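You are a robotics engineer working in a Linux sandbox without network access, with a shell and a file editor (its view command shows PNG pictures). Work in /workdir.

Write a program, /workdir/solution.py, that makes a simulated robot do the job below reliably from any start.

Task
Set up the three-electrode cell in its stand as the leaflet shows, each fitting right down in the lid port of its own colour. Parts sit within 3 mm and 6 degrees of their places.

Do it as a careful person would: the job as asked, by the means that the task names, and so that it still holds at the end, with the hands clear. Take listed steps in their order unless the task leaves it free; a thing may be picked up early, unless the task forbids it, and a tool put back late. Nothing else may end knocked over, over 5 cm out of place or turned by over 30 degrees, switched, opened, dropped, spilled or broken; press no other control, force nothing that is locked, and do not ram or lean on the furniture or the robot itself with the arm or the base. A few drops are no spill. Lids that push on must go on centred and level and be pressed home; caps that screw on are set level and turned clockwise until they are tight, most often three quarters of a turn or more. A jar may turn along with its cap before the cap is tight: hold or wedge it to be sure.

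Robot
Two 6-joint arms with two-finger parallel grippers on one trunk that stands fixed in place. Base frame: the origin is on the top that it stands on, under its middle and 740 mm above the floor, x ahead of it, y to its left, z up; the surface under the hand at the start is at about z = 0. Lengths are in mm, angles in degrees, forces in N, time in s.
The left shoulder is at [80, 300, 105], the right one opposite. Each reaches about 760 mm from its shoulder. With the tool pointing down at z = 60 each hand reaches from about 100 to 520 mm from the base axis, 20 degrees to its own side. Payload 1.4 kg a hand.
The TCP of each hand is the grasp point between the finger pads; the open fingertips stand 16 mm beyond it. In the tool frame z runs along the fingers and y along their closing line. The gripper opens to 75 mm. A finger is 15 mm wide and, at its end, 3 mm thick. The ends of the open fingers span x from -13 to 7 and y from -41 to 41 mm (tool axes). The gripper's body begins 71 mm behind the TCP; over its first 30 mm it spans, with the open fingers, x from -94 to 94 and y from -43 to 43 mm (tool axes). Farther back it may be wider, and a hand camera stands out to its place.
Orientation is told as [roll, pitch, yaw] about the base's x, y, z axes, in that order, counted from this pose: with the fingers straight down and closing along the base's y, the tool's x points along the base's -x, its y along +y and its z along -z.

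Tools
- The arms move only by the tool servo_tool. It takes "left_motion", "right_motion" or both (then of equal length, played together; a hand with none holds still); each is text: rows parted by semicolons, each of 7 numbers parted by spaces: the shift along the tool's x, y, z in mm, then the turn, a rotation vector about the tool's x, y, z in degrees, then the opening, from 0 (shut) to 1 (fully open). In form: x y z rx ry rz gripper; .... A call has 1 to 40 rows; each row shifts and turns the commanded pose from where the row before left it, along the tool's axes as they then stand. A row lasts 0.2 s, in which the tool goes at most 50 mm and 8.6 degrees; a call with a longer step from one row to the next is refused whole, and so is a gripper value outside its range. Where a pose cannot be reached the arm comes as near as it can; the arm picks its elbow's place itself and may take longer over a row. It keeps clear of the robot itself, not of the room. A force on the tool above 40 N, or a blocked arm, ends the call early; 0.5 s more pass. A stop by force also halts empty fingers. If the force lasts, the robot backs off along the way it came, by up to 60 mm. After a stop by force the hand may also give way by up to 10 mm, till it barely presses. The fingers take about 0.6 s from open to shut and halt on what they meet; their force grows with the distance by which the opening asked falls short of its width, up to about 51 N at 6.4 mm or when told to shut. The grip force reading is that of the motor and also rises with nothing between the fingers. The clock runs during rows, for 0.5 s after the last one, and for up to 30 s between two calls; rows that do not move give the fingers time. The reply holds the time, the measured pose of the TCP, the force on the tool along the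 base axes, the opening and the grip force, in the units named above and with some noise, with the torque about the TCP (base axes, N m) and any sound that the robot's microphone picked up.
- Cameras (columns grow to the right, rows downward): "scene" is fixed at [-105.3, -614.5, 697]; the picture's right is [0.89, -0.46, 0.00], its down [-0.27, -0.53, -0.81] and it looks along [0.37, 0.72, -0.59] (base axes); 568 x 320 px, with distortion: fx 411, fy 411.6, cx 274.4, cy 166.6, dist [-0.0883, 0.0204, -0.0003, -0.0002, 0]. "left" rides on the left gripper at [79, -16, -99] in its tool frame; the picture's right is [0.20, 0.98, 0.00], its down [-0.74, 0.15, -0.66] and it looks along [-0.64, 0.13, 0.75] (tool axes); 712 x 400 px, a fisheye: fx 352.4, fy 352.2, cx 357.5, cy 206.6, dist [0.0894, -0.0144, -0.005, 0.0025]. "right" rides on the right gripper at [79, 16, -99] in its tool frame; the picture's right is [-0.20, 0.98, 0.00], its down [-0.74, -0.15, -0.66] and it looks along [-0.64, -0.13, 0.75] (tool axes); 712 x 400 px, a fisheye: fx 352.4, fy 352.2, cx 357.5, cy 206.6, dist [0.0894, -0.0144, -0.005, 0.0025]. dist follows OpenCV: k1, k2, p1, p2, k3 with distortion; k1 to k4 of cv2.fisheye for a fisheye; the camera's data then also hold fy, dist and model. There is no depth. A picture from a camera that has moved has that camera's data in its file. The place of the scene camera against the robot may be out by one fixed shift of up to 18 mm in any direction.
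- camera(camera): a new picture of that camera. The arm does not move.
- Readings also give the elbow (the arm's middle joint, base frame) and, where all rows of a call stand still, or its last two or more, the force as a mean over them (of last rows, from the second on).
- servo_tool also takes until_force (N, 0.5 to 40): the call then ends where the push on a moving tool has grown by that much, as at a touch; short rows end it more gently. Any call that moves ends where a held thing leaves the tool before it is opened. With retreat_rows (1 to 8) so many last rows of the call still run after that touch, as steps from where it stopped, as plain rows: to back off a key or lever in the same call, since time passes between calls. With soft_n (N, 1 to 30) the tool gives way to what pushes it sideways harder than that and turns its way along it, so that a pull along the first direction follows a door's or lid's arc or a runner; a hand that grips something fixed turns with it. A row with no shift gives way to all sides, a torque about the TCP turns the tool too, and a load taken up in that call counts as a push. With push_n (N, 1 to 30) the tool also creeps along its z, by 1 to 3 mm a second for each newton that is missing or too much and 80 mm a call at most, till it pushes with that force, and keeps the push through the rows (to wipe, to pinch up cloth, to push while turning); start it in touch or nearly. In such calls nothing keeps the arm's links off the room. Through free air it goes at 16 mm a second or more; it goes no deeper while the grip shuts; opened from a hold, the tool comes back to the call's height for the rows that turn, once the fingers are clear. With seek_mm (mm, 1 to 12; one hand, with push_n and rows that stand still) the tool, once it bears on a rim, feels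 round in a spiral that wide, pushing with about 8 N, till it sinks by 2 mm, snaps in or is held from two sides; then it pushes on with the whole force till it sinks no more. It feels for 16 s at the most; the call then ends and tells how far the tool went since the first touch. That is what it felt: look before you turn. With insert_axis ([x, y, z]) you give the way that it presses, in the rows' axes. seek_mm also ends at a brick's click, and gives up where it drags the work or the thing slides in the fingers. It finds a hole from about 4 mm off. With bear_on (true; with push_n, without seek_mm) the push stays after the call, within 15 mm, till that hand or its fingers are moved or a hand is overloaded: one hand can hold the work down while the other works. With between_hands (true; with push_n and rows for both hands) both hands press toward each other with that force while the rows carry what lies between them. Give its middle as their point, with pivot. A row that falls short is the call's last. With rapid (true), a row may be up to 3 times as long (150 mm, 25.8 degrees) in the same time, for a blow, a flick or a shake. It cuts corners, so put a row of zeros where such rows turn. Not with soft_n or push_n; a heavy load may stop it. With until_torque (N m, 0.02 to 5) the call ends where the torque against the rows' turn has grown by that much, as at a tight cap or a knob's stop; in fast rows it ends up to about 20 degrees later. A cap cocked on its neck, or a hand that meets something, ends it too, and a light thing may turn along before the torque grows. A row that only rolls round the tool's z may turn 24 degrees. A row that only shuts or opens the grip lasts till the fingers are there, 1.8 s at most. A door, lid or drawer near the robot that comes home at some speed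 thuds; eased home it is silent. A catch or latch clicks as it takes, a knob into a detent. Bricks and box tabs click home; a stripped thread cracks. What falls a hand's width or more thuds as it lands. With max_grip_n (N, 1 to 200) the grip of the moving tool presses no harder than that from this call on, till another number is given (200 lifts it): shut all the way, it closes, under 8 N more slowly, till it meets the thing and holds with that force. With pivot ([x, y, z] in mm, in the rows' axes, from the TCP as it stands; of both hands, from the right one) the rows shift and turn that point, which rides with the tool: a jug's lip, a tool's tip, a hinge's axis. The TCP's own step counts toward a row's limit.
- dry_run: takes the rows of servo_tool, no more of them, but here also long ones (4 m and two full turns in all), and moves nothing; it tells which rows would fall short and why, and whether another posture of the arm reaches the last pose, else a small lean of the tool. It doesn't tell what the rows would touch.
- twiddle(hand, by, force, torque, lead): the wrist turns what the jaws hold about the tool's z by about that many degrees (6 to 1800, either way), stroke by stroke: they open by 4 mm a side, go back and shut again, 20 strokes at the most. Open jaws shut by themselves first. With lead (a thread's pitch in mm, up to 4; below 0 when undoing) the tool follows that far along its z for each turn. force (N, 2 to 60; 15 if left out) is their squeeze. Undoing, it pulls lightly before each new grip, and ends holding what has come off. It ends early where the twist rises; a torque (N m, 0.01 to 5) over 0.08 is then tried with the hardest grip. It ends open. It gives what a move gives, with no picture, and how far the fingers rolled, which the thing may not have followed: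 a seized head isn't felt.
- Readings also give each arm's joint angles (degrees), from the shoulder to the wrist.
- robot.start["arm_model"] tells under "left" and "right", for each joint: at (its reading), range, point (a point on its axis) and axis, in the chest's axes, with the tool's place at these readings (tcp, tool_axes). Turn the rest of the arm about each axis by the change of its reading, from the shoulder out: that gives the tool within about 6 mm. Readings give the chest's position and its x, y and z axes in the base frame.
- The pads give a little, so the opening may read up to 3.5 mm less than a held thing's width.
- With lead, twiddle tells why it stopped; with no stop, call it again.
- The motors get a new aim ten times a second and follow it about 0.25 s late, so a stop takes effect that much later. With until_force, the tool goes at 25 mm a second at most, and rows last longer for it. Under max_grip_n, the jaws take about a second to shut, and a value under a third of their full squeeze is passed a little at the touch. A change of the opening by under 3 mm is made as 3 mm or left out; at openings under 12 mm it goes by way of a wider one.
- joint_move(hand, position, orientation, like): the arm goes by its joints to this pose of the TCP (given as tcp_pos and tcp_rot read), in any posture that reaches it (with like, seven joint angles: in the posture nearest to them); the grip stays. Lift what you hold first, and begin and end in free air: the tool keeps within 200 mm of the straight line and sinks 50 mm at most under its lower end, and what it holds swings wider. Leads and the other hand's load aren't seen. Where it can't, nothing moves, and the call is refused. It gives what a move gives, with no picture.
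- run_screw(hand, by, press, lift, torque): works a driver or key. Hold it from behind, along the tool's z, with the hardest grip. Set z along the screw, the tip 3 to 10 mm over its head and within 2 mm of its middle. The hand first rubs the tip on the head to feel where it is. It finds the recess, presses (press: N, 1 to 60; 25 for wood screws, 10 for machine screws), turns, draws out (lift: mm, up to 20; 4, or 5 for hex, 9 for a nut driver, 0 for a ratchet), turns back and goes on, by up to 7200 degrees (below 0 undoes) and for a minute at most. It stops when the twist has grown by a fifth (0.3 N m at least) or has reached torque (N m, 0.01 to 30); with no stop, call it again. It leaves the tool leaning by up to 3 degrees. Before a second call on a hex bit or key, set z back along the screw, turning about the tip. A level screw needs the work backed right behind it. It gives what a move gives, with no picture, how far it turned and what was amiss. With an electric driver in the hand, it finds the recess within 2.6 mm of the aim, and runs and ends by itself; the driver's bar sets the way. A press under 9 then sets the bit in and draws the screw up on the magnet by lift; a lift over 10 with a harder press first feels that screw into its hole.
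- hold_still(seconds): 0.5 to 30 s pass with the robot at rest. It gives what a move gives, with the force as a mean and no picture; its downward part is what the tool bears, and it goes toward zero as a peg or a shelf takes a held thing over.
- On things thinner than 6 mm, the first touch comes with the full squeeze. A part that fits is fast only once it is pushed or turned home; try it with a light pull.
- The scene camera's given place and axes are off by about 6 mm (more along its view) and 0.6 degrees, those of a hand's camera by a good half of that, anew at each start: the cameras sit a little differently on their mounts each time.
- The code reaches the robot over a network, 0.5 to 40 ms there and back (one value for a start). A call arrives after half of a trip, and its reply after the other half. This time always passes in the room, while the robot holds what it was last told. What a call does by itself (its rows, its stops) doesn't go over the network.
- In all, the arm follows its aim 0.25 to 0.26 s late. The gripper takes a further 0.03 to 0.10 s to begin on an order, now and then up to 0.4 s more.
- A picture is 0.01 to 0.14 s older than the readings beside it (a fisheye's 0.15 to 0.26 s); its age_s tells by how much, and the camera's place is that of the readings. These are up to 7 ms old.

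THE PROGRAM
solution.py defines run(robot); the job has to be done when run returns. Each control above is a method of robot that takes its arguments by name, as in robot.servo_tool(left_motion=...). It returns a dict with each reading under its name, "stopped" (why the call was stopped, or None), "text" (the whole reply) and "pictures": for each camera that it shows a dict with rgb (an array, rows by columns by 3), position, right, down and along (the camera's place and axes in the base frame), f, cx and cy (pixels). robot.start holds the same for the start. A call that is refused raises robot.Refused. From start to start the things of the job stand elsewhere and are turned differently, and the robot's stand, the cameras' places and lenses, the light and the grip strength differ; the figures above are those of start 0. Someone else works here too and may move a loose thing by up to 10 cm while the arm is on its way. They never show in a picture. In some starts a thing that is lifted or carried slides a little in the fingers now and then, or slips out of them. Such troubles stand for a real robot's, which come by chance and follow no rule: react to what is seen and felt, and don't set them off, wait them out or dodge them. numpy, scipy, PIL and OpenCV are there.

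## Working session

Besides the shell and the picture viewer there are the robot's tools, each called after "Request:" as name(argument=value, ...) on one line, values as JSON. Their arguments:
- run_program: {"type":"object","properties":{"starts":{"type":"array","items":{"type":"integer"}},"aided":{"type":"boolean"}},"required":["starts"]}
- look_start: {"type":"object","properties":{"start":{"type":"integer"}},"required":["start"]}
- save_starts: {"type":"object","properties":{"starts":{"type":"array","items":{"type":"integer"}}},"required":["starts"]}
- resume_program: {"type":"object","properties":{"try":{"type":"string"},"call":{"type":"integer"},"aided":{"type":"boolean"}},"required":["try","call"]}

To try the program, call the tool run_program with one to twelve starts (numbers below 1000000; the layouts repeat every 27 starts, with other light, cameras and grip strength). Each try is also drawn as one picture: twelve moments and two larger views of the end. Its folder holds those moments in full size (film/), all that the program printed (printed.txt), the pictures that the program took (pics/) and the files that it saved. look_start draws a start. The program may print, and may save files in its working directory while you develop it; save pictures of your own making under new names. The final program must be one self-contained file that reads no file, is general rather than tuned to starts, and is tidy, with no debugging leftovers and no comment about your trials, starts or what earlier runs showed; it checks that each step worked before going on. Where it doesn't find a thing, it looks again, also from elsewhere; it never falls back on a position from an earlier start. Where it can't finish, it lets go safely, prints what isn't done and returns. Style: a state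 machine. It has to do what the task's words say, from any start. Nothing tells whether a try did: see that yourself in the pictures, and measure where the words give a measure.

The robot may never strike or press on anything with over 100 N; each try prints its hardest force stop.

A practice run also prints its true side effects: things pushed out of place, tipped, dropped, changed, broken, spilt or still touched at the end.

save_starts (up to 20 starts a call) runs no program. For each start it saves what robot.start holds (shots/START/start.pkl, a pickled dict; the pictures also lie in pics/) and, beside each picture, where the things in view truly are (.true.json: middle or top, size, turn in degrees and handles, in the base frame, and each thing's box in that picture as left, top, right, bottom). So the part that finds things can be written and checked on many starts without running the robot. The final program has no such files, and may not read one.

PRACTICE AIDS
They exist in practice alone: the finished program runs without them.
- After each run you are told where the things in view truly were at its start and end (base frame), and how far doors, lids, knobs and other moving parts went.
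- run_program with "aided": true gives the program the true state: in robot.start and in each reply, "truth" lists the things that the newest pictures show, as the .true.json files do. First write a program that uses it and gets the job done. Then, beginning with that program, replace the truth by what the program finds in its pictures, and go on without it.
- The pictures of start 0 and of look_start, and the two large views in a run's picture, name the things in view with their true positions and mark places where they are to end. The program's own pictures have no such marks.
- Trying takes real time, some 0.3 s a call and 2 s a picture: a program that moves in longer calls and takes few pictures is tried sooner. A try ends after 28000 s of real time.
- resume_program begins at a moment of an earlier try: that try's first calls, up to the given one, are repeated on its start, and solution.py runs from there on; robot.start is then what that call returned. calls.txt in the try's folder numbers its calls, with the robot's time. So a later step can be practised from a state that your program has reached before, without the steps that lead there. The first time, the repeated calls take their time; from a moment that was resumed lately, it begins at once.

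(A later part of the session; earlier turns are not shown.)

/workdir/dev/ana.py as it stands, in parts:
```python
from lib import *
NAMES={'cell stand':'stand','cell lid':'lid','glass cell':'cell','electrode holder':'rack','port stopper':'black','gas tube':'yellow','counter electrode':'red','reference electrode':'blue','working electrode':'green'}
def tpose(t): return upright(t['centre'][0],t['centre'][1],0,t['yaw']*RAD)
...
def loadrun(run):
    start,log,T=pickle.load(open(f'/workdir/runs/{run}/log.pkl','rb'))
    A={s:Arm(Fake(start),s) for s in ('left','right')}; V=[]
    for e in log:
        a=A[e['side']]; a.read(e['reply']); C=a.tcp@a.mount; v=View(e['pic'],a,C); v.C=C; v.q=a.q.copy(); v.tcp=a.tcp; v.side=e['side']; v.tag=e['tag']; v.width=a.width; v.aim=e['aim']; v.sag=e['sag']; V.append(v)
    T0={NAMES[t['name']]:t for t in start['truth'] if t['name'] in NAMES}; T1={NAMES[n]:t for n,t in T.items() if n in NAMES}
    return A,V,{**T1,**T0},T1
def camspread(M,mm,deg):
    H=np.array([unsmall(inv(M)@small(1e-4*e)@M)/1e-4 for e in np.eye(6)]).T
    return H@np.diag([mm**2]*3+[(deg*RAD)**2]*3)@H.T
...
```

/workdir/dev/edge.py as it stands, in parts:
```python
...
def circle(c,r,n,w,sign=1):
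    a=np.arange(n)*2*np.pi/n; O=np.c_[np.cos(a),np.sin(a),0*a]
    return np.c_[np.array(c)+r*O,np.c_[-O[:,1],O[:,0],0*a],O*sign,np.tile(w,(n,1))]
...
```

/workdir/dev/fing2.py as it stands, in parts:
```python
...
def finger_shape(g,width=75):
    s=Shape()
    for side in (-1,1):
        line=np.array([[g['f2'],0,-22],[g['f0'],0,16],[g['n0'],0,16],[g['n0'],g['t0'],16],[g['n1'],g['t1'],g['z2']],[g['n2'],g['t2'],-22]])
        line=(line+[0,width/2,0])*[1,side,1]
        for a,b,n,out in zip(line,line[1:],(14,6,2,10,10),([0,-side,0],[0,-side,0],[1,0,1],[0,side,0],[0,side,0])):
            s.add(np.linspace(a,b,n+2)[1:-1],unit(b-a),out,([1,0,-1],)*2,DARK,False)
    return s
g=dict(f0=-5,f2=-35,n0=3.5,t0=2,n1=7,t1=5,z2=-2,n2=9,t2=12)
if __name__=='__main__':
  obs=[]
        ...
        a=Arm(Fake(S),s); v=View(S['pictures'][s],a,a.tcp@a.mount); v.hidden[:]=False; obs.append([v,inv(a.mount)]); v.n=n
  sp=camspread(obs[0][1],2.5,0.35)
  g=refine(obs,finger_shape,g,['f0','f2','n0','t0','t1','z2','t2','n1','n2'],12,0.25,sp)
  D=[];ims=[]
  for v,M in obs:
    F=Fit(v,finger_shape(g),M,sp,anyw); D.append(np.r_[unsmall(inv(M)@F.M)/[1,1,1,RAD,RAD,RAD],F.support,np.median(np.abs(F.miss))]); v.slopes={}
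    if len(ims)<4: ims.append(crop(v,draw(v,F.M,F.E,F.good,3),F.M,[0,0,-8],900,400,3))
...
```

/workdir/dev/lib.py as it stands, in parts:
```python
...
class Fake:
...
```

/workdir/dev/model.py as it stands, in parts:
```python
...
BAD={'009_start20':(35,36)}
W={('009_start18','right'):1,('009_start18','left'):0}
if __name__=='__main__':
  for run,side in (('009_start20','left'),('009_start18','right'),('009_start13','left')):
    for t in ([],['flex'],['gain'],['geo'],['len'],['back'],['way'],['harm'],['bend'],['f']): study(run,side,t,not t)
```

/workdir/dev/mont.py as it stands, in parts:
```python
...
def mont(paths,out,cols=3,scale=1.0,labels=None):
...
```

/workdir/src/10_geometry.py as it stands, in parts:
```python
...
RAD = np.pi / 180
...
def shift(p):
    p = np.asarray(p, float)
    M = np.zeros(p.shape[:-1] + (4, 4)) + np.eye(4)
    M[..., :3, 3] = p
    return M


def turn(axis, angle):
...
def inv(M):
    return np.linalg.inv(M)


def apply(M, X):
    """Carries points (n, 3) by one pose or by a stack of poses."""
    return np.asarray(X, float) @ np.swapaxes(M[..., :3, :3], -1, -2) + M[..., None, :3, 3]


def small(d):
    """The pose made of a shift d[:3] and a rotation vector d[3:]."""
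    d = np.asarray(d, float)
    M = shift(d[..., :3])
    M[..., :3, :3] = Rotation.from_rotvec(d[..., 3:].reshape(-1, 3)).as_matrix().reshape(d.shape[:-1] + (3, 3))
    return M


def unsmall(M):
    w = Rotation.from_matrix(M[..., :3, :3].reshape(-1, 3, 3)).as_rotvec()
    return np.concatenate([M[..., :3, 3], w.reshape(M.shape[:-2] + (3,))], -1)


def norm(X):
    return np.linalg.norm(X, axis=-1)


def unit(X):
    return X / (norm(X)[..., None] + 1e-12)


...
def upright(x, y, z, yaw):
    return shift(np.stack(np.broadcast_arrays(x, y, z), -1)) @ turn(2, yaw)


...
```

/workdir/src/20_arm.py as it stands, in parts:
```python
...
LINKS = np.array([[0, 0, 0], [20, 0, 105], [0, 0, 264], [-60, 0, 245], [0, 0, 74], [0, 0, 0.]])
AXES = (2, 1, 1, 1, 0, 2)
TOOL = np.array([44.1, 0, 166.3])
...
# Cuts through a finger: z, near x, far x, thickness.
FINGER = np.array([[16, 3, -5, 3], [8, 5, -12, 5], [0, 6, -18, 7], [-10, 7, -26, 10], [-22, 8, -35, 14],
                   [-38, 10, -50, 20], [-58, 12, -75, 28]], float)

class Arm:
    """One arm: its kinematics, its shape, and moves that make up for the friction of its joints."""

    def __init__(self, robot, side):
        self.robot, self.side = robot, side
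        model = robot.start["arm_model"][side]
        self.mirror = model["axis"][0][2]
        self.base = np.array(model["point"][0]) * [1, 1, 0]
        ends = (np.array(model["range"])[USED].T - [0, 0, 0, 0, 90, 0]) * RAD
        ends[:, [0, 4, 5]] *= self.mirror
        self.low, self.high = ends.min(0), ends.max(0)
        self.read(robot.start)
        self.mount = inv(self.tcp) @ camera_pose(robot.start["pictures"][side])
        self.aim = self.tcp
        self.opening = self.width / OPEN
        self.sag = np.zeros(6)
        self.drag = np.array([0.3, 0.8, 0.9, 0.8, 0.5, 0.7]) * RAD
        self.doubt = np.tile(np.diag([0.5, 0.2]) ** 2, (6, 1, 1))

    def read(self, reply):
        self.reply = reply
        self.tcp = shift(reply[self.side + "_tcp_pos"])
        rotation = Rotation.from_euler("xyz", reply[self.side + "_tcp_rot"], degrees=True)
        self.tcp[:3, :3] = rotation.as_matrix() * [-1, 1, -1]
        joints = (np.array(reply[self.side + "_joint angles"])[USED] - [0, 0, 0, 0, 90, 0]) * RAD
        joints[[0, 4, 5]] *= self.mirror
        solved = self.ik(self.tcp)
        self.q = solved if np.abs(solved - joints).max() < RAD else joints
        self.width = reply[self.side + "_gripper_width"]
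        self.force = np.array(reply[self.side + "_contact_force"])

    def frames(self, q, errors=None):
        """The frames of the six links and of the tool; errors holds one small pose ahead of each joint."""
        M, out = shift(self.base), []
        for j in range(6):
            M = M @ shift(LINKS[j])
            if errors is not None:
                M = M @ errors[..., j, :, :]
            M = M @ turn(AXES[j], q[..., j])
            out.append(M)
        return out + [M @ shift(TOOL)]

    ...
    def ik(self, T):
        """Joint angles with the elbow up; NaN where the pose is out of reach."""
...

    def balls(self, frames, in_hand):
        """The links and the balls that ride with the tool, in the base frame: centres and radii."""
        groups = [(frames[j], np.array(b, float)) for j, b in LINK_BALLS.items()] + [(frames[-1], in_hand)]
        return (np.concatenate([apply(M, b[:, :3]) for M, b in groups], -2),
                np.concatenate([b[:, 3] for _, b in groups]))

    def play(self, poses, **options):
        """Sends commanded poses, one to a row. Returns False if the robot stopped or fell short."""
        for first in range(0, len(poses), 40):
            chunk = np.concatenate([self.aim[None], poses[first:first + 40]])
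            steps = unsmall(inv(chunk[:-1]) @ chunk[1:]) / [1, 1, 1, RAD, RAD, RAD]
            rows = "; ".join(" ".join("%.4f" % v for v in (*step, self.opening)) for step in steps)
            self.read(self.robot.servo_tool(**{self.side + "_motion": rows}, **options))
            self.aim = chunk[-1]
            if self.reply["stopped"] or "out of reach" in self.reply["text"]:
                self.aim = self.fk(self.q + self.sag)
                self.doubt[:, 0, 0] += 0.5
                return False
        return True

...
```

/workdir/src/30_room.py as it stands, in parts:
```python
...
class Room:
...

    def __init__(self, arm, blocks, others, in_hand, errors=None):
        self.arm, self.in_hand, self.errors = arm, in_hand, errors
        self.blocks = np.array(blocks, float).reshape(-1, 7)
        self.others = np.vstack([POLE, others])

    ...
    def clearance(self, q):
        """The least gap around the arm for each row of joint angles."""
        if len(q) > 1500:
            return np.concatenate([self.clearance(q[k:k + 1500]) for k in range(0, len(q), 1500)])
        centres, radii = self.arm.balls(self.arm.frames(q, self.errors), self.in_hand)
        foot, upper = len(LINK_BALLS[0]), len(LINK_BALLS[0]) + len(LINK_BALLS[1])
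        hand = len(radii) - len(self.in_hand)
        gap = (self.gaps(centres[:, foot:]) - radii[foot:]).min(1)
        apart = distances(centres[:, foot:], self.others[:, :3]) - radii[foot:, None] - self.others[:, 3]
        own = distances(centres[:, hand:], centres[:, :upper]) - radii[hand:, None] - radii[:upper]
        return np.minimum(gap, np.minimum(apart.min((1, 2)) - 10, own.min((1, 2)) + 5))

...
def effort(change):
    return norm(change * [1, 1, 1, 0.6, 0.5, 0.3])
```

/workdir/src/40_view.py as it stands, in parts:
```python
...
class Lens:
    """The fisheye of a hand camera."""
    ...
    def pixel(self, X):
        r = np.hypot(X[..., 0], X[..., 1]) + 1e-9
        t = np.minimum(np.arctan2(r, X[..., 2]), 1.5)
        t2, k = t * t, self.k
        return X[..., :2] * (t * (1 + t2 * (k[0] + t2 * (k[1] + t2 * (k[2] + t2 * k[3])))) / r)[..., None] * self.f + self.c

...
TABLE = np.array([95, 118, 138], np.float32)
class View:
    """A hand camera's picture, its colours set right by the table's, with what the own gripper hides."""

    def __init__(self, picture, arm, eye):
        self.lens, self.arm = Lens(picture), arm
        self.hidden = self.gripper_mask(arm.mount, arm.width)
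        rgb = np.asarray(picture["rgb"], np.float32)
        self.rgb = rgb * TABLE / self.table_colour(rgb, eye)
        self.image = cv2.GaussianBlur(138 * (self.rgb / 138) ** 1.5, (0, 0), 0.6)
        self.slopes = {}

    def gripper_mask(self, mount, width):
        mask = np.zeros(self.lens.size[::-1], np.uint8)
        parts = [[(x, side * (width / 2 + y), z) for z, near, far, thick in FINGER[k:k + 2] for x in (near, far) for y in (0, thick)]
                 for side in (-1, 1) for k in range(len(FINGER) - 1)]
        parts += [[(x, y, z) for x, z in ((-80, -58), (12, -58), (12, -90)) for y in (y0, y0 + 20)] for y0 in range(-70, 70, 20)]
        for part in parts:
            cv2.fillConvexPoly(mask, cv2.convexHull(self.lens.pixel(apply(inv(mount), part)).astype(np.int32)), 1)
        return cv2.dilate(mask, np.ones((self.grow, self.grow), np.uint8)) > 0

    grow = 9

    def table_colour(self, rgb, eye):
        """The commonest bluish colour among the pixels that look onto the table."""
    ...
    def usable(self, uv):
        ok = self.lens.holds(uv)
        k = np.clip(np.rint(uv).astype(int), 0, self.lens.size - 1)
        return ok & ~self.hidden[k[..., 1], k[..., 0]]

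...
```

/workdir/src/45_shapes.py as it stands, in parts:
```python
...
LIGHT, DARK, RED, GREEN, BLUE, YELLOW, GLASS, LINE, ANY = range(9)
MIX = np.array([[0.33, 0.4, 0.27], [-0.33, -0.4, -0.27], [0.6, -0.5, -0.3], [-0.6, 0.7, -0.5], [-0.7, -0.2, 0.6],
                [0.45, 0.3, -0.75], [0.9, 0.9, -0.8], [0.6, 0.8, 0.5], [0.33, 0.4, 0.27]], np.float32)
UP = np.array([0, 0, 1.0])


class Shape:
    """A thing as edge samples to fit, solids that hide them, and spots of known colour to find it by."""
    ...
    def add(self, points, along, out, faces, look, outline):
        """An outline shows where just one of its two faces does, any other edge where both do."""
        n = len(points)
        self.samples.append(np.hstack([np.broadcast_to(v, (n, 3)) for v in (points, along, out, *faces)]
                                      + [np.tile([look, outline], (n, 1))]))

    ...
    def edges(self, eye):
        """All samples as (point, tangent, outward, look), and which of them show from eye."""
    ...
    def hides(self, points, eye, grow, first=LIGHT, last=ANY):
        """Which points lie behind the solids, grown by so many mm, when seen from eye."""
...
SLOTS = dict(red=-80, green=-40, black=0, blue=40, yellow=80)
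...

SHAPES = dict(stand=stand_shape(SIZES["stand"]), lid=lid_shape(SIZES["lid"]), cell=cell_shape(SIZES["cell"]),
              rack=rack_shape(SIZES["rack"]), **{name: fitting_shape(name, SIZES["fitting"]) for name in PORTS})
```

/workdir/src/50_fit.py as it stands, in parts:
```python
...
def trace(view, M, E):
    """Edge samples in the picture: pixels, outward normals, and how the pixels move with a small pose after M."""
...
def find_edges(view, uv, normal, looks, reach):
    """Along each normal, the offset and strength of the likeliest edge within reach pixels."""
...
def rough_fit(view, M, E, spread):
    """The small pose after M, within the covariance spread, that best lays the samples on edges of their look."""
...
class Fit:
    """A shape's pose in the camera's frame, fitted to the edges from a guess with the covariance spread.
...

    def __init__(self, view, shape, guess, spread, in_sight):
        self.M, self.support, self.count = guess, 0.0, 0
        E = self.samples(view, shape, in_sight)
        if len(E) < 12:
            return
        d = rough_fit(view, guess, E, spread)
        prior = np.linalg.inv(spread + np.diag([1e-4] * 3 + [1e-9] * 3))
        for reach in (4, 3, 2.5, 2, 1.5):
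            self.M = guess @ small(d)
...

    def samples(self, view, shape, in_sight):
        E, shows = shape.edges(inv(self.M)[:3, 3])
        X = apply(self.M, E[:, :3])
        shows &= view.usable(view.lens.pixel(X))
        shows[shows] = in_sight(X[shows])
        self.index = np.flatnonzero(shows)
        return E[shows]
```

View /tmp/m1.png

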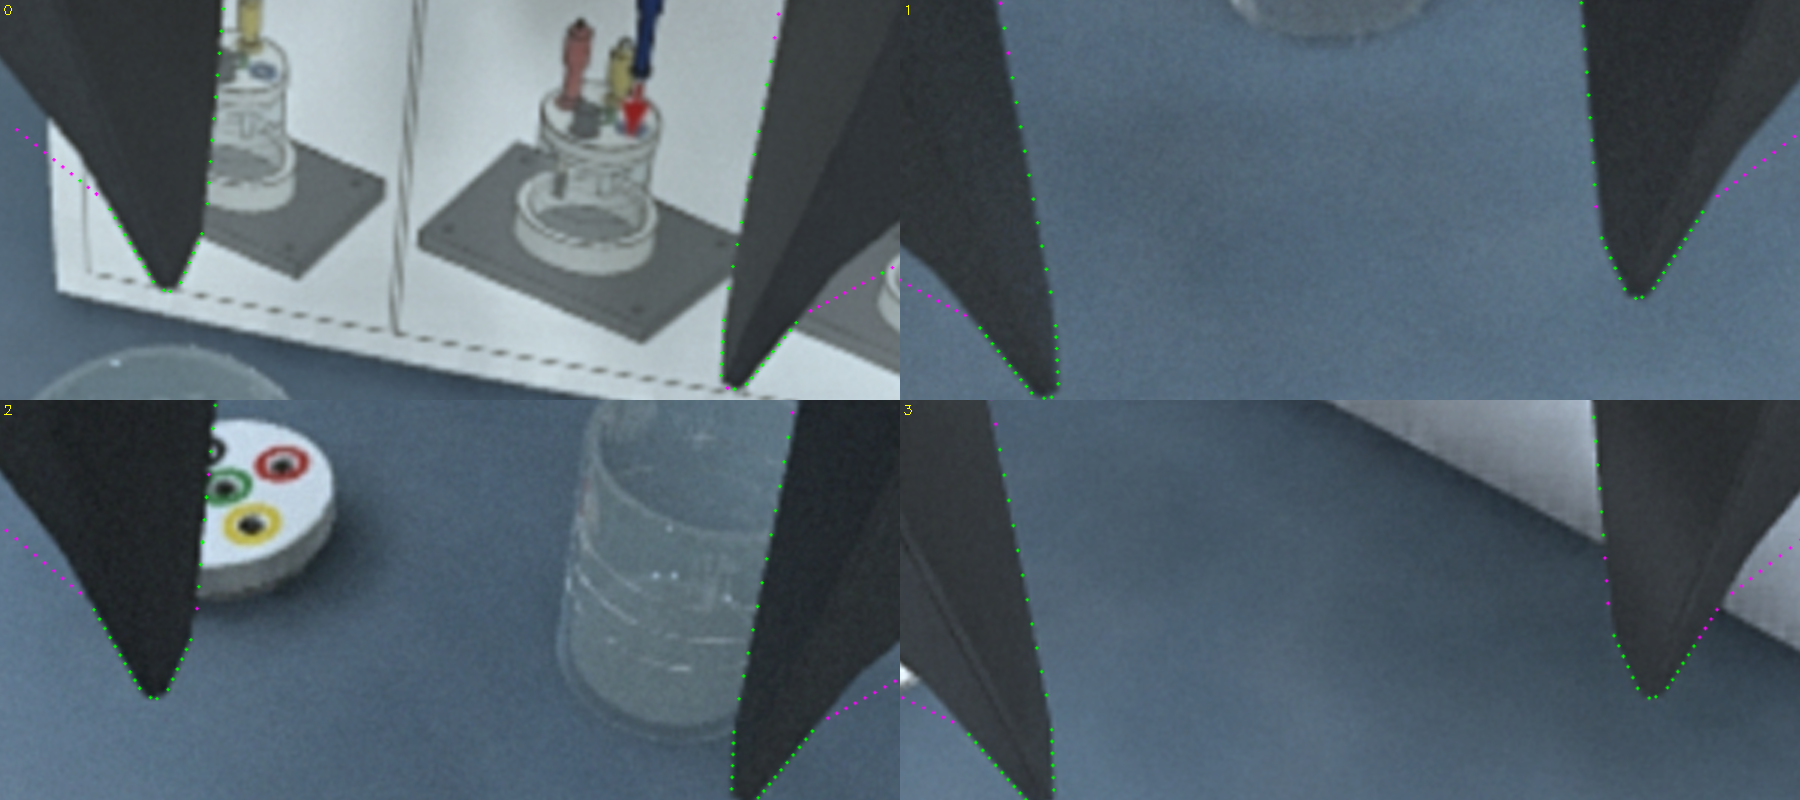

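```bash
cd /workdir/dev; python3 - <<'E'
s=open('fing2.py').read()
s=s.replace("(14,6,2,10,10)","(14,6,2,10)").replace("[g['f2'],0,-22]","[g['f2'],0,-14]")
s=s.replace("g=dict(f0=-5,f2=-35,n0=3.5,t0=2,n1=7,t1=5,z2=-2,n2=9,t2=12)","g=dict(f0=-6,f2=-28.2,n0=6.7,t0=2.82,n1=7.5,t1=4.9,z2=0,n2=9,t2=12)")
s=s.replace("['f0','f2','n0','t0','t1','z2','t2','n1','n2'],12","['f0','f2','t0','t1','n1'],4")
s=s.replace("sp=camspread(obs[0][1],2.5,0.35)","M=obs[0][1]; H=np.array([unsmall(inv(M)@small(1e-4*e)@M)/1e-4 for e in np.eye(6)]).T; sp=H@np.diag(np.square([2,2,4,.006,.006,.006]))@H.T")
s=s.replace("unsmall(inv(M)@F.M)/[1,1,1,RAD,RAD,RAD],F.support,","unsmall(inv(M)@F.M)/[1,1,1,RAD,RAD,RAD],F.support,").replace("np.median(np.abs(F.miss))]","np.median(np.abs(F.miss)),unsmall(F.M@inv(M))[:3]]")
open('fing2.py','w').write(s)
E
time python3 fing2.py
```

```text
78 res 0.152 sup 0.96 {'f0': -5.81, 'f2': -28.3, 't0': 2.81, 't1': 4.88, 'n1': 7.6}
78 res 0.147 sup 0.96 {'f0': -5.5, 'f2': -28.46, 't0': 2.82, 't1': 4.95, 'n1': 7.58}
sd [0.04 0.05 0.01 0.04 0.05]
[-0.1  -0.22 -0.01 -0.14  0.04 -0.11  0.97  0.14 -0.64  0.07  0.03]
[-0.01 -0.29 -0.66  0.18 -0.01  0.14  0.94  0.16  0.22  0.37 -0.45]
[2.96 1.66 3.72 0.25 0.16 0.23 0.06 0.04 1.52 1.9  4.24]
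[0.67 0.7  0.83 0.84 0.88 0.89 0.89 0.91]
real	0m24.319s
user	0m21.181s
sys	0m3.311s
```

```bash
cd /workdir; python3 - <<'E'
import re
def sub(f,a,b):
    s=open(f).read(); assert a in s,(f,a); open(f,'w').write(s.replace(a,b))
sub('src/10_geometry.py','''def norm(X):''','''def spread_about(M, sigma):
    """The covariance of a small pose that has the deviations sigma (mm, degrees) in the axes of the frame M."""
    H = unsmall(M @ small(1e-4 * np.diag(sigma * UNITS)) @ inv(M)) / 1e-4
    return H.T @ H


def norm(X):''')
sub('src/10_geometry.py','RNG =','UNITS = np.array([1, 1, 1, RAD, RAD, RAD])\nUP = np.array([0, 0, 1.0])\nRNG =')
sub('src/45_shapes.py','UP = np.array([0, 0, 1.0])\n','')
s=open('src/20_arm.py').read()
a=s.index('FINGER = '); b=s.index('class Arm')
s=s[:a]+'''FINGER = np.array([[16, 6.7, -5.5, 2.8], [8, 7.2, -11.6, 3.9], [0, 7.6, -17.8, 5], [-10, 8, -25.4, 7.5],
                   [-22, 9, -35, 13], [-38, 10, -50, 20], [-58, 12, -75, 28]])
MASSES = ((1, (0, 0, 130), 1.2), (2, (-50, 0, 130), 1.0), (3, (-40, 0, 60), 0.45), (5, (0, 0, 70), 0.9))

# What sets the true arm apart from its readings: the base's pose, the joints' zeros, their play and their give under
# load, the camera's seat, and a rest in the joints and at the tool that changes as the arm moves.
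BASE, ZERO, PLAY, GIVE, SEAT, REST = (slice(k, k + 6) for k in range(0, 36, 6))
STRAY = slice(36, 39)
ERROR_UNITS = np.r_[UNITS, [RAD] * 18, UNITS, [RAD] * 6, 1, 1, 1]
ERROR_MEAN = ERROR_UNITS * np.r_[0, 0, 0, 0, -0.9, 0, [0] * 6, 0, 0.3, 0, 0.25, 0.2, 0, 0, 0.04, 0.06, 0.3, 0.4, 0, [0] * 15]
ERROR_SIGMA = ERROR_UNITS * np.r_[20, 20, 12, 0.5, 0.6, 0.3, 1.2, 0.8, 1.2, 3.5, 3, 3, 0, 0.15, 0.1, 0.15, 0.15, 0.2,
                                  0, 0.05, 0.1, 0.4, 0.4, 0.4, 1.8, 1.8, 4.2, 0.35, 0.35, 0.35,
                                  0.1, 0.1, 0.12, 0.2, 0.2, 0.2, 0.6, 0.6, 0.6]


'''+s[b:]
a=s.index('    def frames'); b=s.index('    def ik')
s=s[:a]+'''    def frames(self, q):
        """The frames of the six links and of the tool, as the readings have them."""
        M, out = shift(self.base), []
        for j in range(6):
            M = M @ shift(LINKS[j]) @ turn(AXES[j], q[..., j])
            out.append(M)
        return out + [M @ shift(TOOL)]

    def fk(self, q):
        return self.frames(q)[-1]

    def true_frames(self, q, error=None):
        """Where the links and the tool really are at the readings q."""
        error = self.error if error is None else error
        frames, load = self.frames(q), np.zeros(q.shape)
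        for link, centre, mass in MASSES:
            at = apply(frames[link], [centre])[..., 0, :]
            for j in range(1, link + 1):
                lever, axis = at - frames[j][..., :3, 3], frames[j][..., :3, AXES[j]]
                load[..., j] += 0.00981 * mass * (lever[..., 0] * axis[..., 1] - lever[..., 1] * axis[..., 0])
        bent = q + error[..., ZERO] + error[..., REST] + error[..., PLAY] * np.tanh(load / 0.1) + error[..., GIVE] * load
        seat = shift(self.base + error[..., STRAY]) @ small(error[..., BASE]) @ shift(-self.base)
        return [seat @ M for M in self.frames(bent)]

    def hand(self, q=None):
        return self.true_frames(self.q if q is None else q)[-1]

    def lens_seat(self, error=None):
        return self.mount @ small((self.error if error is None else error)[..., SEAT])

    def solve(self, T):
        """The readings at which the tool really is at T."""
        aim = T
        for _ in range(4):
            q = self.ik(aim)
            aim = aim @ inv(self.hand(np.nan_to_num(q))) @ T
        return np.where(np.isnan(q), q, self.ik(aim))

'''+s[b:]
s=s.replace("        self.aim = self.tcp\n","        self.error = ERROR_MEAN.copy()\n        self.aim = self.tcp\n")
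s=s.replace("/ [1, 1, 1, RAD, RAD, RAD]","/ UNITS")
open('src/20_arm.py','w').write(s)
sub('src/30_room.py','in_hand, errors=None):\n        self.arm, self.in_hand, self.errors = arm, in_hand, errors','in_hand):\n        self.arm, self.in_hand = arm, in_hand')
sub('src/30_room.py','self.arm.frames(q, self.errors)','self.arm.true_frames(q)')
s=open('src/40_view.py').read()
s=s.replace('''    def __init__(self, picture, arm, eye):
        self.lens, self.arm = Lens(picture), arm
        self.hidden = self.gripper_mask(arm.mount, arm.width)
        rgb = np.asarray(picture["rgb"], np.float32)
        self.rgb = rgb * TABLE / self.table_colour(rgb, eye)
''','''    def __init__(self, picture, arm, fingers=False):
        self.lens = Lens(picture)
        self.hidden = self.gripper_mask(arm.lens_seat(), arm.width)
        rgb = np.asarray(picture["rgb"], np.float32)
        self.rgb = rgb * TABLE / self.table_colour(rgb, arm.hand() @ arm.lens_seat())
        self.hidden &= not fingers
''').replace("np.ones((self.grow, self.grow), np.uint8)) > 0\n\n    grow = 9\n","np.ones((7, 7), np.uint8)) > 0\n")
open('src/40_view.py','w').write(s)
sub('src/45_shapes.py','''SHAPES = dict(''','''def fingers_shape(width):
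    s = Shape()
    for side in (-1, 1):
        corners = np.array([[-28.5, 0, -14], [-5.5, 0, 16], [6.7, 0, 16], [6.7, 2.8, 16], [7.6, 4.95, 0]])
        corners = (corners + [0, width / 2, 0]) * [1, side, 1]
        outward = [0, -side, 0], [0, -side, 0], [1, 0, 1], [0, side, 0]
        for a, b, n, out in zip(corners, corners[1:], (14, 6, 2, 10), outward):
            s.add(np.linspace(a, b, n + 2)[1:-1], unit(b - a), out, ([1, 0, -1],) * 2, DARK, False)
    return s


SHAPES = dict(''')
s=open('src/50_fit.py').read()
a=s.index('    def __init__(self, view, shape, guess'); b=s.index('    def samples')
s=s[:a]+'''    def __init__(self, view, shape, guess, spread, in_sight=None):
        self.view, self.shape, self.in_sight = view, shape, in_sight
        self.M, self.support, self.surprise = guess, 0.0, np.inf
        E = self.samples()
        self.count = len(E)
        if len(E) < 12:
            return
        d = rough_fit(view, guess, E, spread)
        prior = np.eye(6 + len(MIX)) / 0.25 ** 2
        prior[:6, :6] = np.linalg.inv(spread + np.diag([1e-4] * 3 + [1e-9] * 3))
        for reach in (4, 3, 2.5, 2, 1.5):
            self.M = guess @ small(d)
            if reach in (4, 2.5):
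                E = self.samples()
            if len(E) < 12:
                return
            uv, normal, J = trace(view, self.M, E)
            looks = E[:, 9].astype(int)
            offset, strength = find_edges(view, uv, normal, looks, np.full(len(E), reach))
            # Blur makes all edges of one look seem a little swollen or shrunk; that is fitted along with the pose.
            J = np.c_[np.einsum("ni,nij->nj", normal, J), np.eye(len(MIX))[looks]]
            step, far = np.zeros(len(prior)), np.r_[d, np.zeros(len(MIX))]
            variance = 0.25 ** 2 + (2.0 / (strength + 1e-3)) ** 2
            for _ in range(3):
                miss = offset - J @ step
                weight = (strength > 2) / variance / (1 + miss ** 2 / (variance + (0.25 * reach) ** 2)) ** 2
                weight *= min(1, 50 / len(E))
                A = J.T @ (J * weight[:, None])
                step += np.linalg.solve(A + prior, J.T @ (weight * miss) - prior @ (far + step))
            d = unsmall(small(d) @ small(step[:6]))
        self.M, miss = guess @ small(d), offset - J @ step
        self.information = A[:6, :6] - A[:6, 6:] @ np.linalg.solve(A[6:, 6:] + prior[6:, 6:], A[6:, :6])
        self.pull = J[:, :6].T @ (weight * miss)
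        self.good = (np.abs(miss) < 0.9) & (strength > np.where((looks == GLASS) | (looks == LINE), 3, 6))
        self.support = self.good.mean()
        self.surprise = d @ prior[:6, :6] @ d
        self.E, self.found, self.normal, self.weight, self.miss, self.strength = E, uv + offset[:, None] * normal, normal, weight, miss, strength #DEV

    def samples(self):
        E, shows = self.shape.edges(inv(self.M)[:3, 3])
        X = apply(self.M, E[:, :3])
        facing = shows.sum()
        shows &= self.view.usable(self.view.lens.pixel(X))
        if self.in_sight:
            shows[shows] = self.in_sight(X[shows])
        self.share = shows.sum() / max(facing, 1)
        self.index = np.flatnonzero(shows) #DEV
        return E[shows]
'''
open('src/50_fit.py','w').write(s)
E
cat > src/55_model.py <<'E'


# ---------------------------------------------------------------- where everything is

class Thing:
    """A part of the job. Its pose is kept relative to its parent: the table (None), another thing or an arm."""

    def __init__(self, name, slot):
        self.name, self.shape, self.slot = name, SHAPES[name], slot
        self.parent, self.local = None, None
        self.lost = True


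class Model:
    """A Kalman filter over the errors of both arms and the poses of all things."""

    def __init__(self, arms):
        n = len(ERROR_MEAN)
        self.arms = arms
        self.things = {name: Thing(name, slice(2 * n + 6 * k, 2 * n + 6 * k + 6)) for k, name in enumerate(SHAPES)}
        self.x = np.r_[ERROR_MEAN, ERROR_MEAN, np.zeros(6 * len(SHAPES))]
        self.P = np.diag(np.r_[ERROR_SIGMA, ERROR_SIGMA, np.zeros(6 * len(SHAPES))] ** 2)
        self.last = {arm: arm.q for arm in arms}
        for k, arm in enumerate(arms):
            arm.slot = slice(k * n, k * n + n)
            arm.error = self.x[arm.slot]
            self.update(lambda x: self.pose(arm, x), arm.tcp, np.diag([3.5 ** -2] * 3 + [0] * 3))

    def pose(self, node, x=None):
        x = self.x if x is None else x
        if node is None:
            return np.eye(4)
        if isinstance(node, Arm):
            return node.true_frames(node.q, x[..., node.slot])[-1]
        return self.pose(node.parent, x) @ node.local @ small(x[..., node.slot])

    def eye(self, arm, x=None):
        return self.pose(arm, x) @ arm.lens_seat(None if x is None else x[..., arm.slot])

    def linearise(self, predict, M, x):
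        d = unsmall(inv(M) @ predict(x + np.vstack([0 * x, 1e-5 * np.eye(len(x))])))
        return d[0], (d[1:] - d[0]).T / 1e-5

    def expect(self, predict):
        """A pose that follows from the state, and its covariance."""
        M = predict(self.x)
        H = self.linearise(predict, M, self.x)[1]
        return M, H @ self.P @ H.T

    def update(self, predict, M, information, pull=np.zeros(6)):
        """Takes in that the pose predict(state) was measured as M."""
        damp = np.linalg.inv(np.eye(6) + information * (0.08 * UNITS) ** 2)
        information, pull, x = damp @ information, damp @ pull, self.x
        for _ in range(3):
            d, H = self.linearise(predict, M, x)
            gain = self.P @ H.T @ np.linalg.inv(np.eye(6) + information @ H @ self.P @ H.T)
            x = self.x + gain @ (pull - information @ (d + H @ (self.x - x)))
        self.x[:] = x
        self.P -= gain @ information @ H @ self.P
        self.P = (self.P + self.P.T) / 2

    def age(self):
        """Lets the unexplained rest of each arm's error fade with the way that the arm has come."""
        for arm in self.arms:
            if self.last[arm] is not arm.q:
                keep = np.exp(-(effort(arm.q - self.last[arm]) / RAD + 2) / 45)
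                k = arm.slot.start + np.r_[REST, STRAY]
                self.x[k] *= keep
                self.P[k] *= keep
                self.P[:, k] *= keep
                self.P[k, k] += (1 - keep ** 2) * ERROR_SIGMA[np.r_[REST, STRAY]] ** 2
                self.last[arm] = arm.q

    def put(self, thing, parent, local, spread):
        """Forgets all about a thing's pose and starts from this one."""
        thing.parent, thing.local, thing.lost = parent, local, False
        self.x[thing.slot] = self.P[thing.slot] = self.P[:, thing.slot] = 0
        self.loosen(thing, spread)

    def loosen(self, thing, spread):
        self.P[thing.slot, thing.slot] += spread
E
cat > dev/replay.py <<'E'
from lib import *
NAMES={'cell stand':'stand','cell lid':'lid','glass cell':'cell','electrode holder':'rack','port stopper':'black','gas tube':'yellow','counter electrode':'red','reference electrode':'blue','working electrode':'green'}
def tpose(t): return upright(t['centre'][0],t['centre'][1],0,t['yaw']*RAD)
sig=lambda *s:np.diag((np.array(s)*UNITS)**2)
def draw(v,M,E,good=None,s=2,im=None):
    if im is None: im=cv2.resize(v.rgb.clip(0,255).astype(np.uint8)[:,:,::-1],None,fx=s,fy=s,interpolation=cv2.INTER_CUBIC)
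    for k,p in enumerate(v.lens.pixel(apply(M,E[:,:3]))): cv2.circle(im,tuple(((p*s+(s-1)/2)*16).astype(int)),14,(0,255,0) if good is not None and good[k] else (255,0,255),-1,cv2.LINE_AA,4)
    return im
def crop(v,im,M,c,w,h,s):
    return cv2.getRectSubPix(im,(w,h),tuple((v.lens.pixel(apply(M,[c]))[0]*s).astype(float)))[::-1,::-1].copy()
def replay(run,stop=999,verbose=False,skip=lambda k,e:False):
    start,log,T1=pickle.load(open(f'/workdir/runs/{run}/log.pkl','rb'))
    A={s:Arm(Fake(start),s) for s in ('left','right')}; m=Model(list(A.values())); obs=[]
    T={NAMES[t['name']]:t for t in start['truth'] if t['name'] in NAMES}; T={**{NAMES[n]:t for n,t in T1.items() if n in NAMES},**T}
    for n in ('stand','lid','cell','rack'): m.put(m.things[n],None,tpose(T[n]),sig(.5,.5,.1,.03,.03,.5))
    for n in SLOTS: m.put(m.things[n],m.things['rack'],shift([SLOTS[n],0,78]),sig(.4,.4,.2,.5,.5,.1))
    for s,a in A.items():
        v=View(start['pictures'][s],a,True); pr=lambda x:inv(a.lens_seat(x[...,a.slot])); F=Fit(v,fingers_shape(a.width),*m.expect(pr)); m.update(pr,F.M,F.information,F.pull)
    for k,e in enumerate(log[:stop]):
        a=A[e['side']]; a.read(e['reply'])
        if skip(k,e): continue
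        m.age(); v=View(e['pic'],a); line=''
        for n,t in m.things.items():
            pr=lambda x:inv(m.eye(a,x))@m.pose(t,x); M,S=m.expect(pr)
            if not v.usable(v.lens.pixel(M[:3,3]+M[:3,2]*20)) and n!='rack': continue
            C=m.eye(a)
            def sight(X,C=C,t=t):
                h=np.zeros(len(X),bool)
                for o in m.things.values():
                    if o is not t: B=inv(m.pose(o))@C; h|=o.shape.hides(apply(B,X),B[:3,3],0 if t.parent is o else 0.5)
                return ~h
            F=Fit(v,t.shape,M,S+sig(.3,.3,.3,.1,.1,.1),sight)
            if F.count<20: continue
            line+=' %s %.2f/%d/%.0f'%(n,F.support,F.count,F.surprise)
            if F.support>NEED.get(n,2) and F.surprise<40: m.update(pr,F.M,F.information,F.pull)
            obs.append(dict(k=k,n=n,v=v,M=m.expect(pr)[0],S=m.expect(pr)[1],F=F,sight=sight,tag=e['tag']))
        v.slopes={}
        if verbose: print(k,e['side'][0],line)
    return m,A,obs
NEED=dict(stand=0.55,lid=0.45,rack=0.45)
if __name__=='__main__':
    m,A,obs=replay(sys.argv[1],int(sys.argv[2]),True,lambda k,e:e['reply'][e['side']+'_joint angles'][1]<-62)
    for a in A.values(): print(a.error/ERROR_UNITS)
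E
cd dev; time python3 replay.py 009_start20 70
```

```text
0 l  cell 0.63/163/2
1 l  cell 0.60/221/3
2 l 
3 r 
4 r  rack 0.56/42/11 black 0.26/45/2 yellow 0.24/90/12 blue 0.31/119/20
5 r 
6 l  lid 0.93/211/2 rack 0.77/45/0 black 0.94/40/72
7 l  stand 0.98/165/1
8 l  cell 0.75/52/6
9 l  stand 0.96/182/2 rack 0.48/77/3 yellow 0.83/115/2
10 l  stand 1.00/202/2 rack 0.43/120/25 black 1.00/44/3 yellow 0.90/107/1 blue 0.64/135/1 green 0.90/150/0
11 l  stand 0.87/134/1 rack 0.66/144/1 black 1.00/44/12 red 0.96/89/4 blue 0.40/77/1 green 0.98/147/3
12 l  stand 0.86/204/4 lid 0.00/226/0 cell 0.46/189/3
13 l  stand 0.98/200/5 lid 0.00/205/0 cell 0.43/207/4
18 l  stand 0.94/177/2
19 l  rack 0.50/29/8
20 l  stand 0.78/187/8 rack 0.58/92/1 yellow 0.81/102/2 blue 0.82/56/2
22 l  stand 0.72/169/6 lid 0.00/228/0 cell 0.44/164/7 rack 0.47/76/1 red 0.97/74/0 green 1.00/81/1
23 l  stand 0.93/225/6 lid 0.00/143/0 cell 0.50/221/2 rack 0.62/58/0
24 l  stand 0.98/225/2 cell 0.51/192/1
25 l  stand 0.95/227/12 lid 0.00/209/0 cell 0.45/183/5
26 l  stand 0.93/215/1
27 l  stand 0.98/234/8
28 l  stand 0.94/217/1
29 l  stand 0.90/173/6
30 l  cell 0.48/208/8 rack 0.53/46/4 black 1.00/20/5 yellow 0.81/33/6 blue 0.93/89/6
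31 l  stand 0.96/228/10
32 l  stand 0.92/135/1 rack 0.89/36/6
33 l  stand 0.93/218/3 cell 0.50/227/4 rack 0.48/83/14 black 1.00/45/44 yellow 0.94/95/53 red 0.93/76/28 blue 0.69/125/44 green 0.97/130/36
34 l  stand 0.92/145/3 lid 0.04/227/1 cell 0.35/223/3
35 l  stand 0.07/232/10 lid 0.00/211/0 cell 0.17/214/2
36 l  stand 0.06/219/3
37 l  stand 0.05/150/5
38 l  stand 0.95/143/5
42 l  cell 0.48/195/1
43 l  lid 0.00/131/1
44 l  lid 0.00/197/1 cell 0.45/205/1 rack 0.77/36/7
45 l  lid 0.00/226/1 cell 0.42/197/2
46 l  lid 0.00/228/0
47 l  lid 0.01/227/0 cell 0.29/199/2
49 l  lid 0.00/176/0 cell 0.44/217/4
50 l  cell 0.43/166/4
51 l  cell 0.35/221/3
52 l  cell 0.48/225/13
53 l  stand 0.86/117/2 cell 0.35/220/9 rack 0.57/131/1 black 0.95/51/8 yellow 0.95/109/4 blue 0.58/124/0 green 1.00/84/0
54 l  cell 0.46/217/7
55 l  cell 0.57/218/7
56 l  rack 0.50/126/23 black 0.04/44/15 yellow 0.25/113/4 red 0.98/82/108 blue 0.37/135/49 green 0.69/162/72
57 l  rack 0.50/86/4 black 0.88/45/21 yellow 0.73/82/48 red 0.97/39/10 blue 0.39/141/23 green 0.73/143/9
58 l  rack 0.44/138/4 black 1.00/44/6 yellow 0.64/104/15 red 0.82/98/3 blue 0.43/132/11 green 0.86/146/5
59 l  rack 0.67/84/55 black 0.81/44/1 yellow 0.73/71/2 red 0.87/80/21 blue 0.69/111/1 green 0.89/122/5
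60 l  rack 0.38/113/8 black 1.00/45/1 yellow 0.90/94/3 red 0.90/84/4 blue 0.84/124/2 green 0.94/134/3
61 l  rack 0.68/82/5 black 1.00/20/21 yellow 0.91/28/14 red 0.94/72/14 blue 0.91/76/10 green 0.83/96/4
62 l  rack 0.48/93/21 black 1.00/43/109 yellow 0.44/91/28 red 0.80/78/68 blue 0.48/118/26 green 0.59/128/31
63 l  rack 0.62/99/17 black 0.32/44/9 red 0.70/82/78 blue 0.40/85/13 green 0.51/129/3
64 l  rack 0.49/71/8 black 1.00/43/14 yellow 0.92/43/11 blue 0.90/82/12 green 0.96/51/14
65 l  rack 0.39/102/5 black 1.00/44/2 yellow 0.74/94/1 red 0.93/74/5 blue 0.72/125/1 green 0.98/85/4
66 l  rack 0.65/102/16 black 1.00/42/3 yellow 0.91/53/30 red 0.86/68/29 blue 0.91/78/7 green 0.90/89/18
67 l  rack 0.54/103/4 black 1.00/45/36 yellow 0.74/85/26 red 0.89/74/11 blue 0.60/114/15 green 0.82/125/13
68 l  rack 0.60/70/10 yellow 0.61/84/13 blue 0.59/135/6
69 l  rack 0.61/127/14 black 0.23/43/9 yellow 0.27/99/6 blue 0.32/126/7 green 0.59/113/15
[-12.14   3.09   0.46   0.25  -1.01   0.03   0.46  -0.46   0.08  -3.73   1.32  -0.83   0.     0.4    0.     0.28   0.22   0.     0.     0.1    0.01   0.01   0.19   0.     0.38   0.25  -0.53  -0.06
   0.01  -0.14  -0.13  -0.03  -0.1   -0.44   0.24   0.4    0.    -0.05  -0.4 ]
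[ 13.2   15.19 -13.67  -0.18  -1.25  -0.1   -1.57  -0.69   0.16   2.64   1.41   3.11   0.     0.28   0.     0.26   0.2    0.     0.     0.01   0.07   0.4    0.4    0.    -0.99   1.63   0.69  -0.12
  -0.02   0.04   0.     0.     0.01   0.01  -0.     0.01  -0.01   0.02  -0.03]
real	0m13.863s
user	0m17.165s
sys	0m1.210s
```

```bash
cd /workdir/dev; cat > v1.py <<'E'
from replay import *
NEED['rack']=2
NEED.update(red=.7,green=.7,black=.8)
m,A,obs=replay('009_start20',70,False,lambda k,e:e['reply'][e['side']+'_joint angles'][1]<-62)
ims=[]
for k in (11,58,60,65):
    im=None
    for o in obs:
        if o['k']==k and o['n']=='rack': im=draw(o['v'],o['F'].M,o['F'].E,o['F'].good,1.4)
    ims.append(im[::-1,::-1].copy())
mont(ims,'/tmp/m1.png',2)
E
python3 v1.py
```

```text
(no output)
```

View /tmp/m1.png

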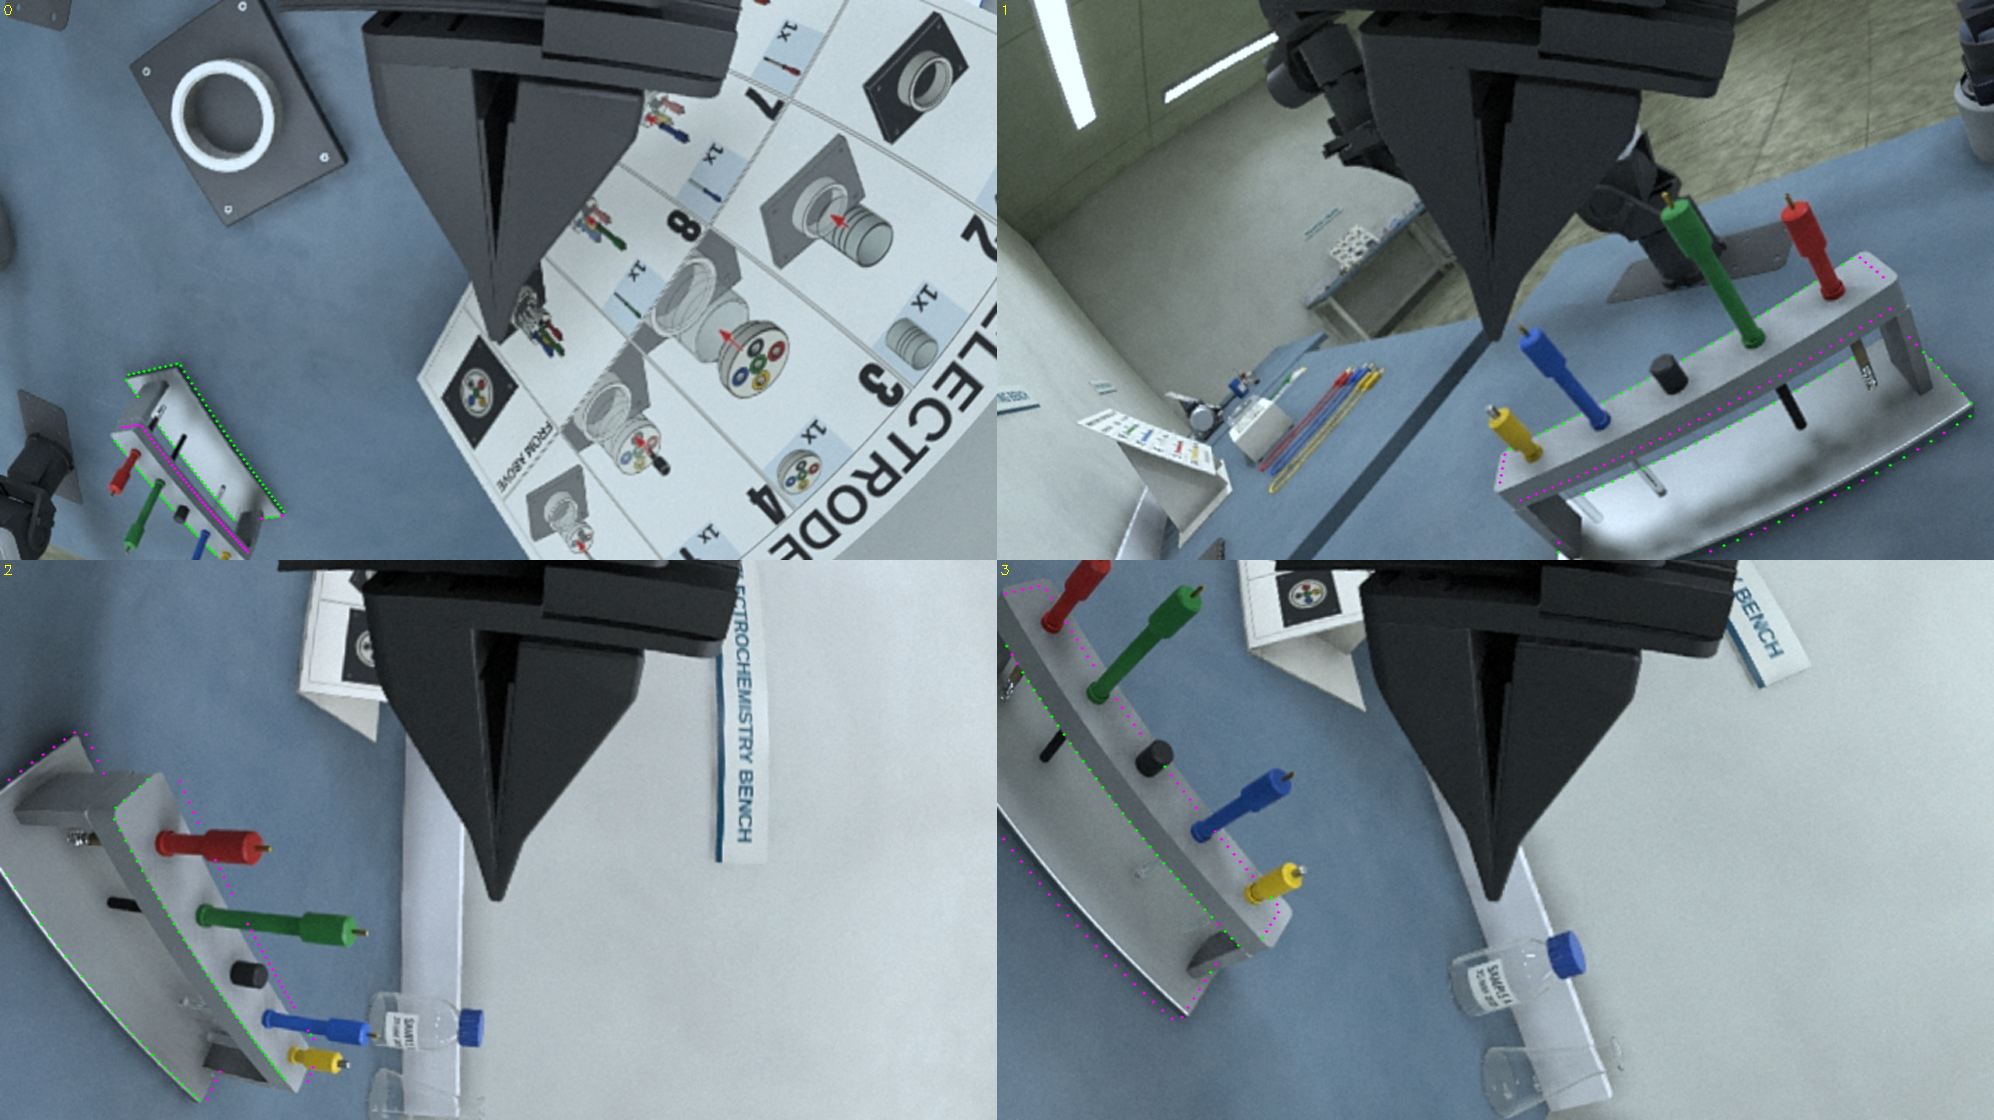

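```bash
cd /workdir/dev; cat > v2.py <<'E'
from replay import *
NEED['rack']=2
NEED.update(red=.7,green=.7,black=.8,yellow=.6,blue=.5)
ALL=[]
for run,stop in (('009_start20',99),('009_start18',99),('009_start13',32)):
    m,A,obs=replay(run,stop,False,lambda k,e:e['reply'][e['side']+'_joint angles'][1]<-62)
    for k in sorted({o['k'] for o in obs}):
        O={o['n']:o for o in obs if o['k']==k}
        for n,o in O.items():
            o['ok']=sum(O[c]['F'].support>0.7 for c in ('red','green','black','yellow') if c in O); o['run']=run
            ALL.append(dict(n=n,k=k,run=run,ok=o['ok'],M=o['M'],FM=o['F'].M,sup=o['F'].support,count=o['F'].count,rgb=o['v'].rgb.clip(0,255).astype(np.uint8) if o is list(O.values())[0] else ALL[-1]['rgb'],hidden=o['v'].hidden,lens=o['v'].lens,side=o['v']and 0))
pickle.dump(ALL,open('/tmp/all.pkl','wb'))
for n in SHAPES: print(n,sum(o['n']==n and o['sup']>0.4 for o in ALL), sum(o['n']==n and o['ok']>=2 for o in ALL))
E
python3 v2.py; cat > v3.py <<'E'
from replay import *
ALL=pickle.load(open('/tmp/all.pkl','rb'))
def mkview(o):
    v=View.__new__(View); v.lens=o['lens']; v.hidden=o['hidden']; v.rgb=o['rgb'].astype(np.float32); v.image=cv2.GaussianBlur(138*(v.rgb/138)**1.5,(0,0),0.6); v.slopes={}; return v
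def acc(O,pts,along,key='M'):
    S=0;N=0
    for o in O:
        v=mkview(o); X=apply(o[key],pts.reshape(-1,3)); uv=v.lens.pixel(X); t=unit(v.lens.pixel(X+0.1*np.broadcast_to(along,pts.shape).reshape(-1,3)@o[key][:3,:3].T)-uv); n=t[:,::-1]*[1,-1]
        g=lambda p:cv2.remap(v.image,*(p.reshape(pts.shape[0],-1,2).astype(np.float32).transpose(2,0,1)),cv2.INTER_LINEAR)
        d=(g(uv+.5*n)-g(uv-.5*n)).reshape(pts.shape); ok=v.usable(uv).reshape(pts.shape[:-1])
        S=S+np.tanh(norm(d)/25)*ok; N=N+ok
    return S.sum(-1)/(N.sum(-1)+3)
def show(m,u,w,s):
    im=cv2.resize((255*m/m.max()).astype(np.uint8),None,fx=s,fy=s,interpolation=cv2.INTER_NEAREST)[::-1]; im=cv2.cvtColor(im,cv2.COLOR_GRAY2BGR)
    from scipy.ndimage import maximum_filter
    k=np.argwhere((m==maximum_filter(m,9))&(m>0.55*m.max())); print([(round(float(u[j]),1),round(float(w[i]),1),int(100*m[i,j]/m.max())) for i,j in k][:30]); return im
if __name__=='__main__':
    O=[o for o in ALL if o['n']=='rack' and o['ok']>=2]
    y=np.arange(-42,42,.3); z=np.arange(-4,84,.3); t=np.linspace(-85,85,12)
    P=np.stack(np.broadcast_arrays(t,y[:,None],z[:,None,None]),-1); a=show(acc(O,P,[1,0,0]),y,z,2)
    x=np.arange(80,122,.3); ims=[a]
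    for sx in (1,-1):
        P=np.stack(np.broadcast_arrays(sx*x[:,None],np.linspace(-9,9,5),z[:,None,None]),-1); ims.append(show(acc(O,P,[0,1,0]),x,z,2))
    mont(ims,'/tmp/m1.png',3)
E
python3 v3.py
```

```text
stand 83 37
lid 32 16
cell 64 25
rack 99 73
black 59 60
yellow 54 48
red 69 60
blue 60 57
green 72 70
[(-30.9, -2.5, 69), (-25.5, -2.5, 56), (-33.6, -1.3, 68), (-33.9, 6.2, 100), (34.2, 7.4, 64), (15.0, 61.4, 60), (-15.3, 62.3, 61), (20.7, 64.7, 60), (23.4, 68.6, 55), (5.1, 68.9, 55), (18.6, 70.4, 59), (1.2, 71.3, 58), (-1.5, 72.8, 59), (19.8, 73.1, 57), (1.8, 75.2, 60), (-0.6, 76.1, 59), (-15.0, 77.9, 97), (15.0, 77.9, 84), (-5.1, 79.1, 65), (9.6, 80.3, 57), (6.9, 81.2, 55), (3.6, 83.6, 55)]
[(111.8, 2.3, 65), (103.4, 4.7, 65), (97.1, 7.7, 71), (94.7, 8.6, 74), (104.6, 71.9, 69), (91.4, 73.4, 76), (100.7, 73.4, 66), (90.2, 74.9, 76), (115.4, 74.9, 76), (86.9, 75.2, 77), (81.5, 76.4, 79), (105.8, 77.9, 100), (86.3, 78.8, 72)]
[(99.5, -4.0, 55), (102.5, -4.0, 57), (106.4, -3.1, 63), (110.0, -2.5, 64), (98.0, -0.4, 55), (114.5, -0.1, 71), (101.3, 0.8, 55), (111.5, 3.8, 75), (113.3, 5.9, 79), (87.5, 72.5, 55), (104.9, 77.9, 100), (84.8, 79.4, 75)]
```

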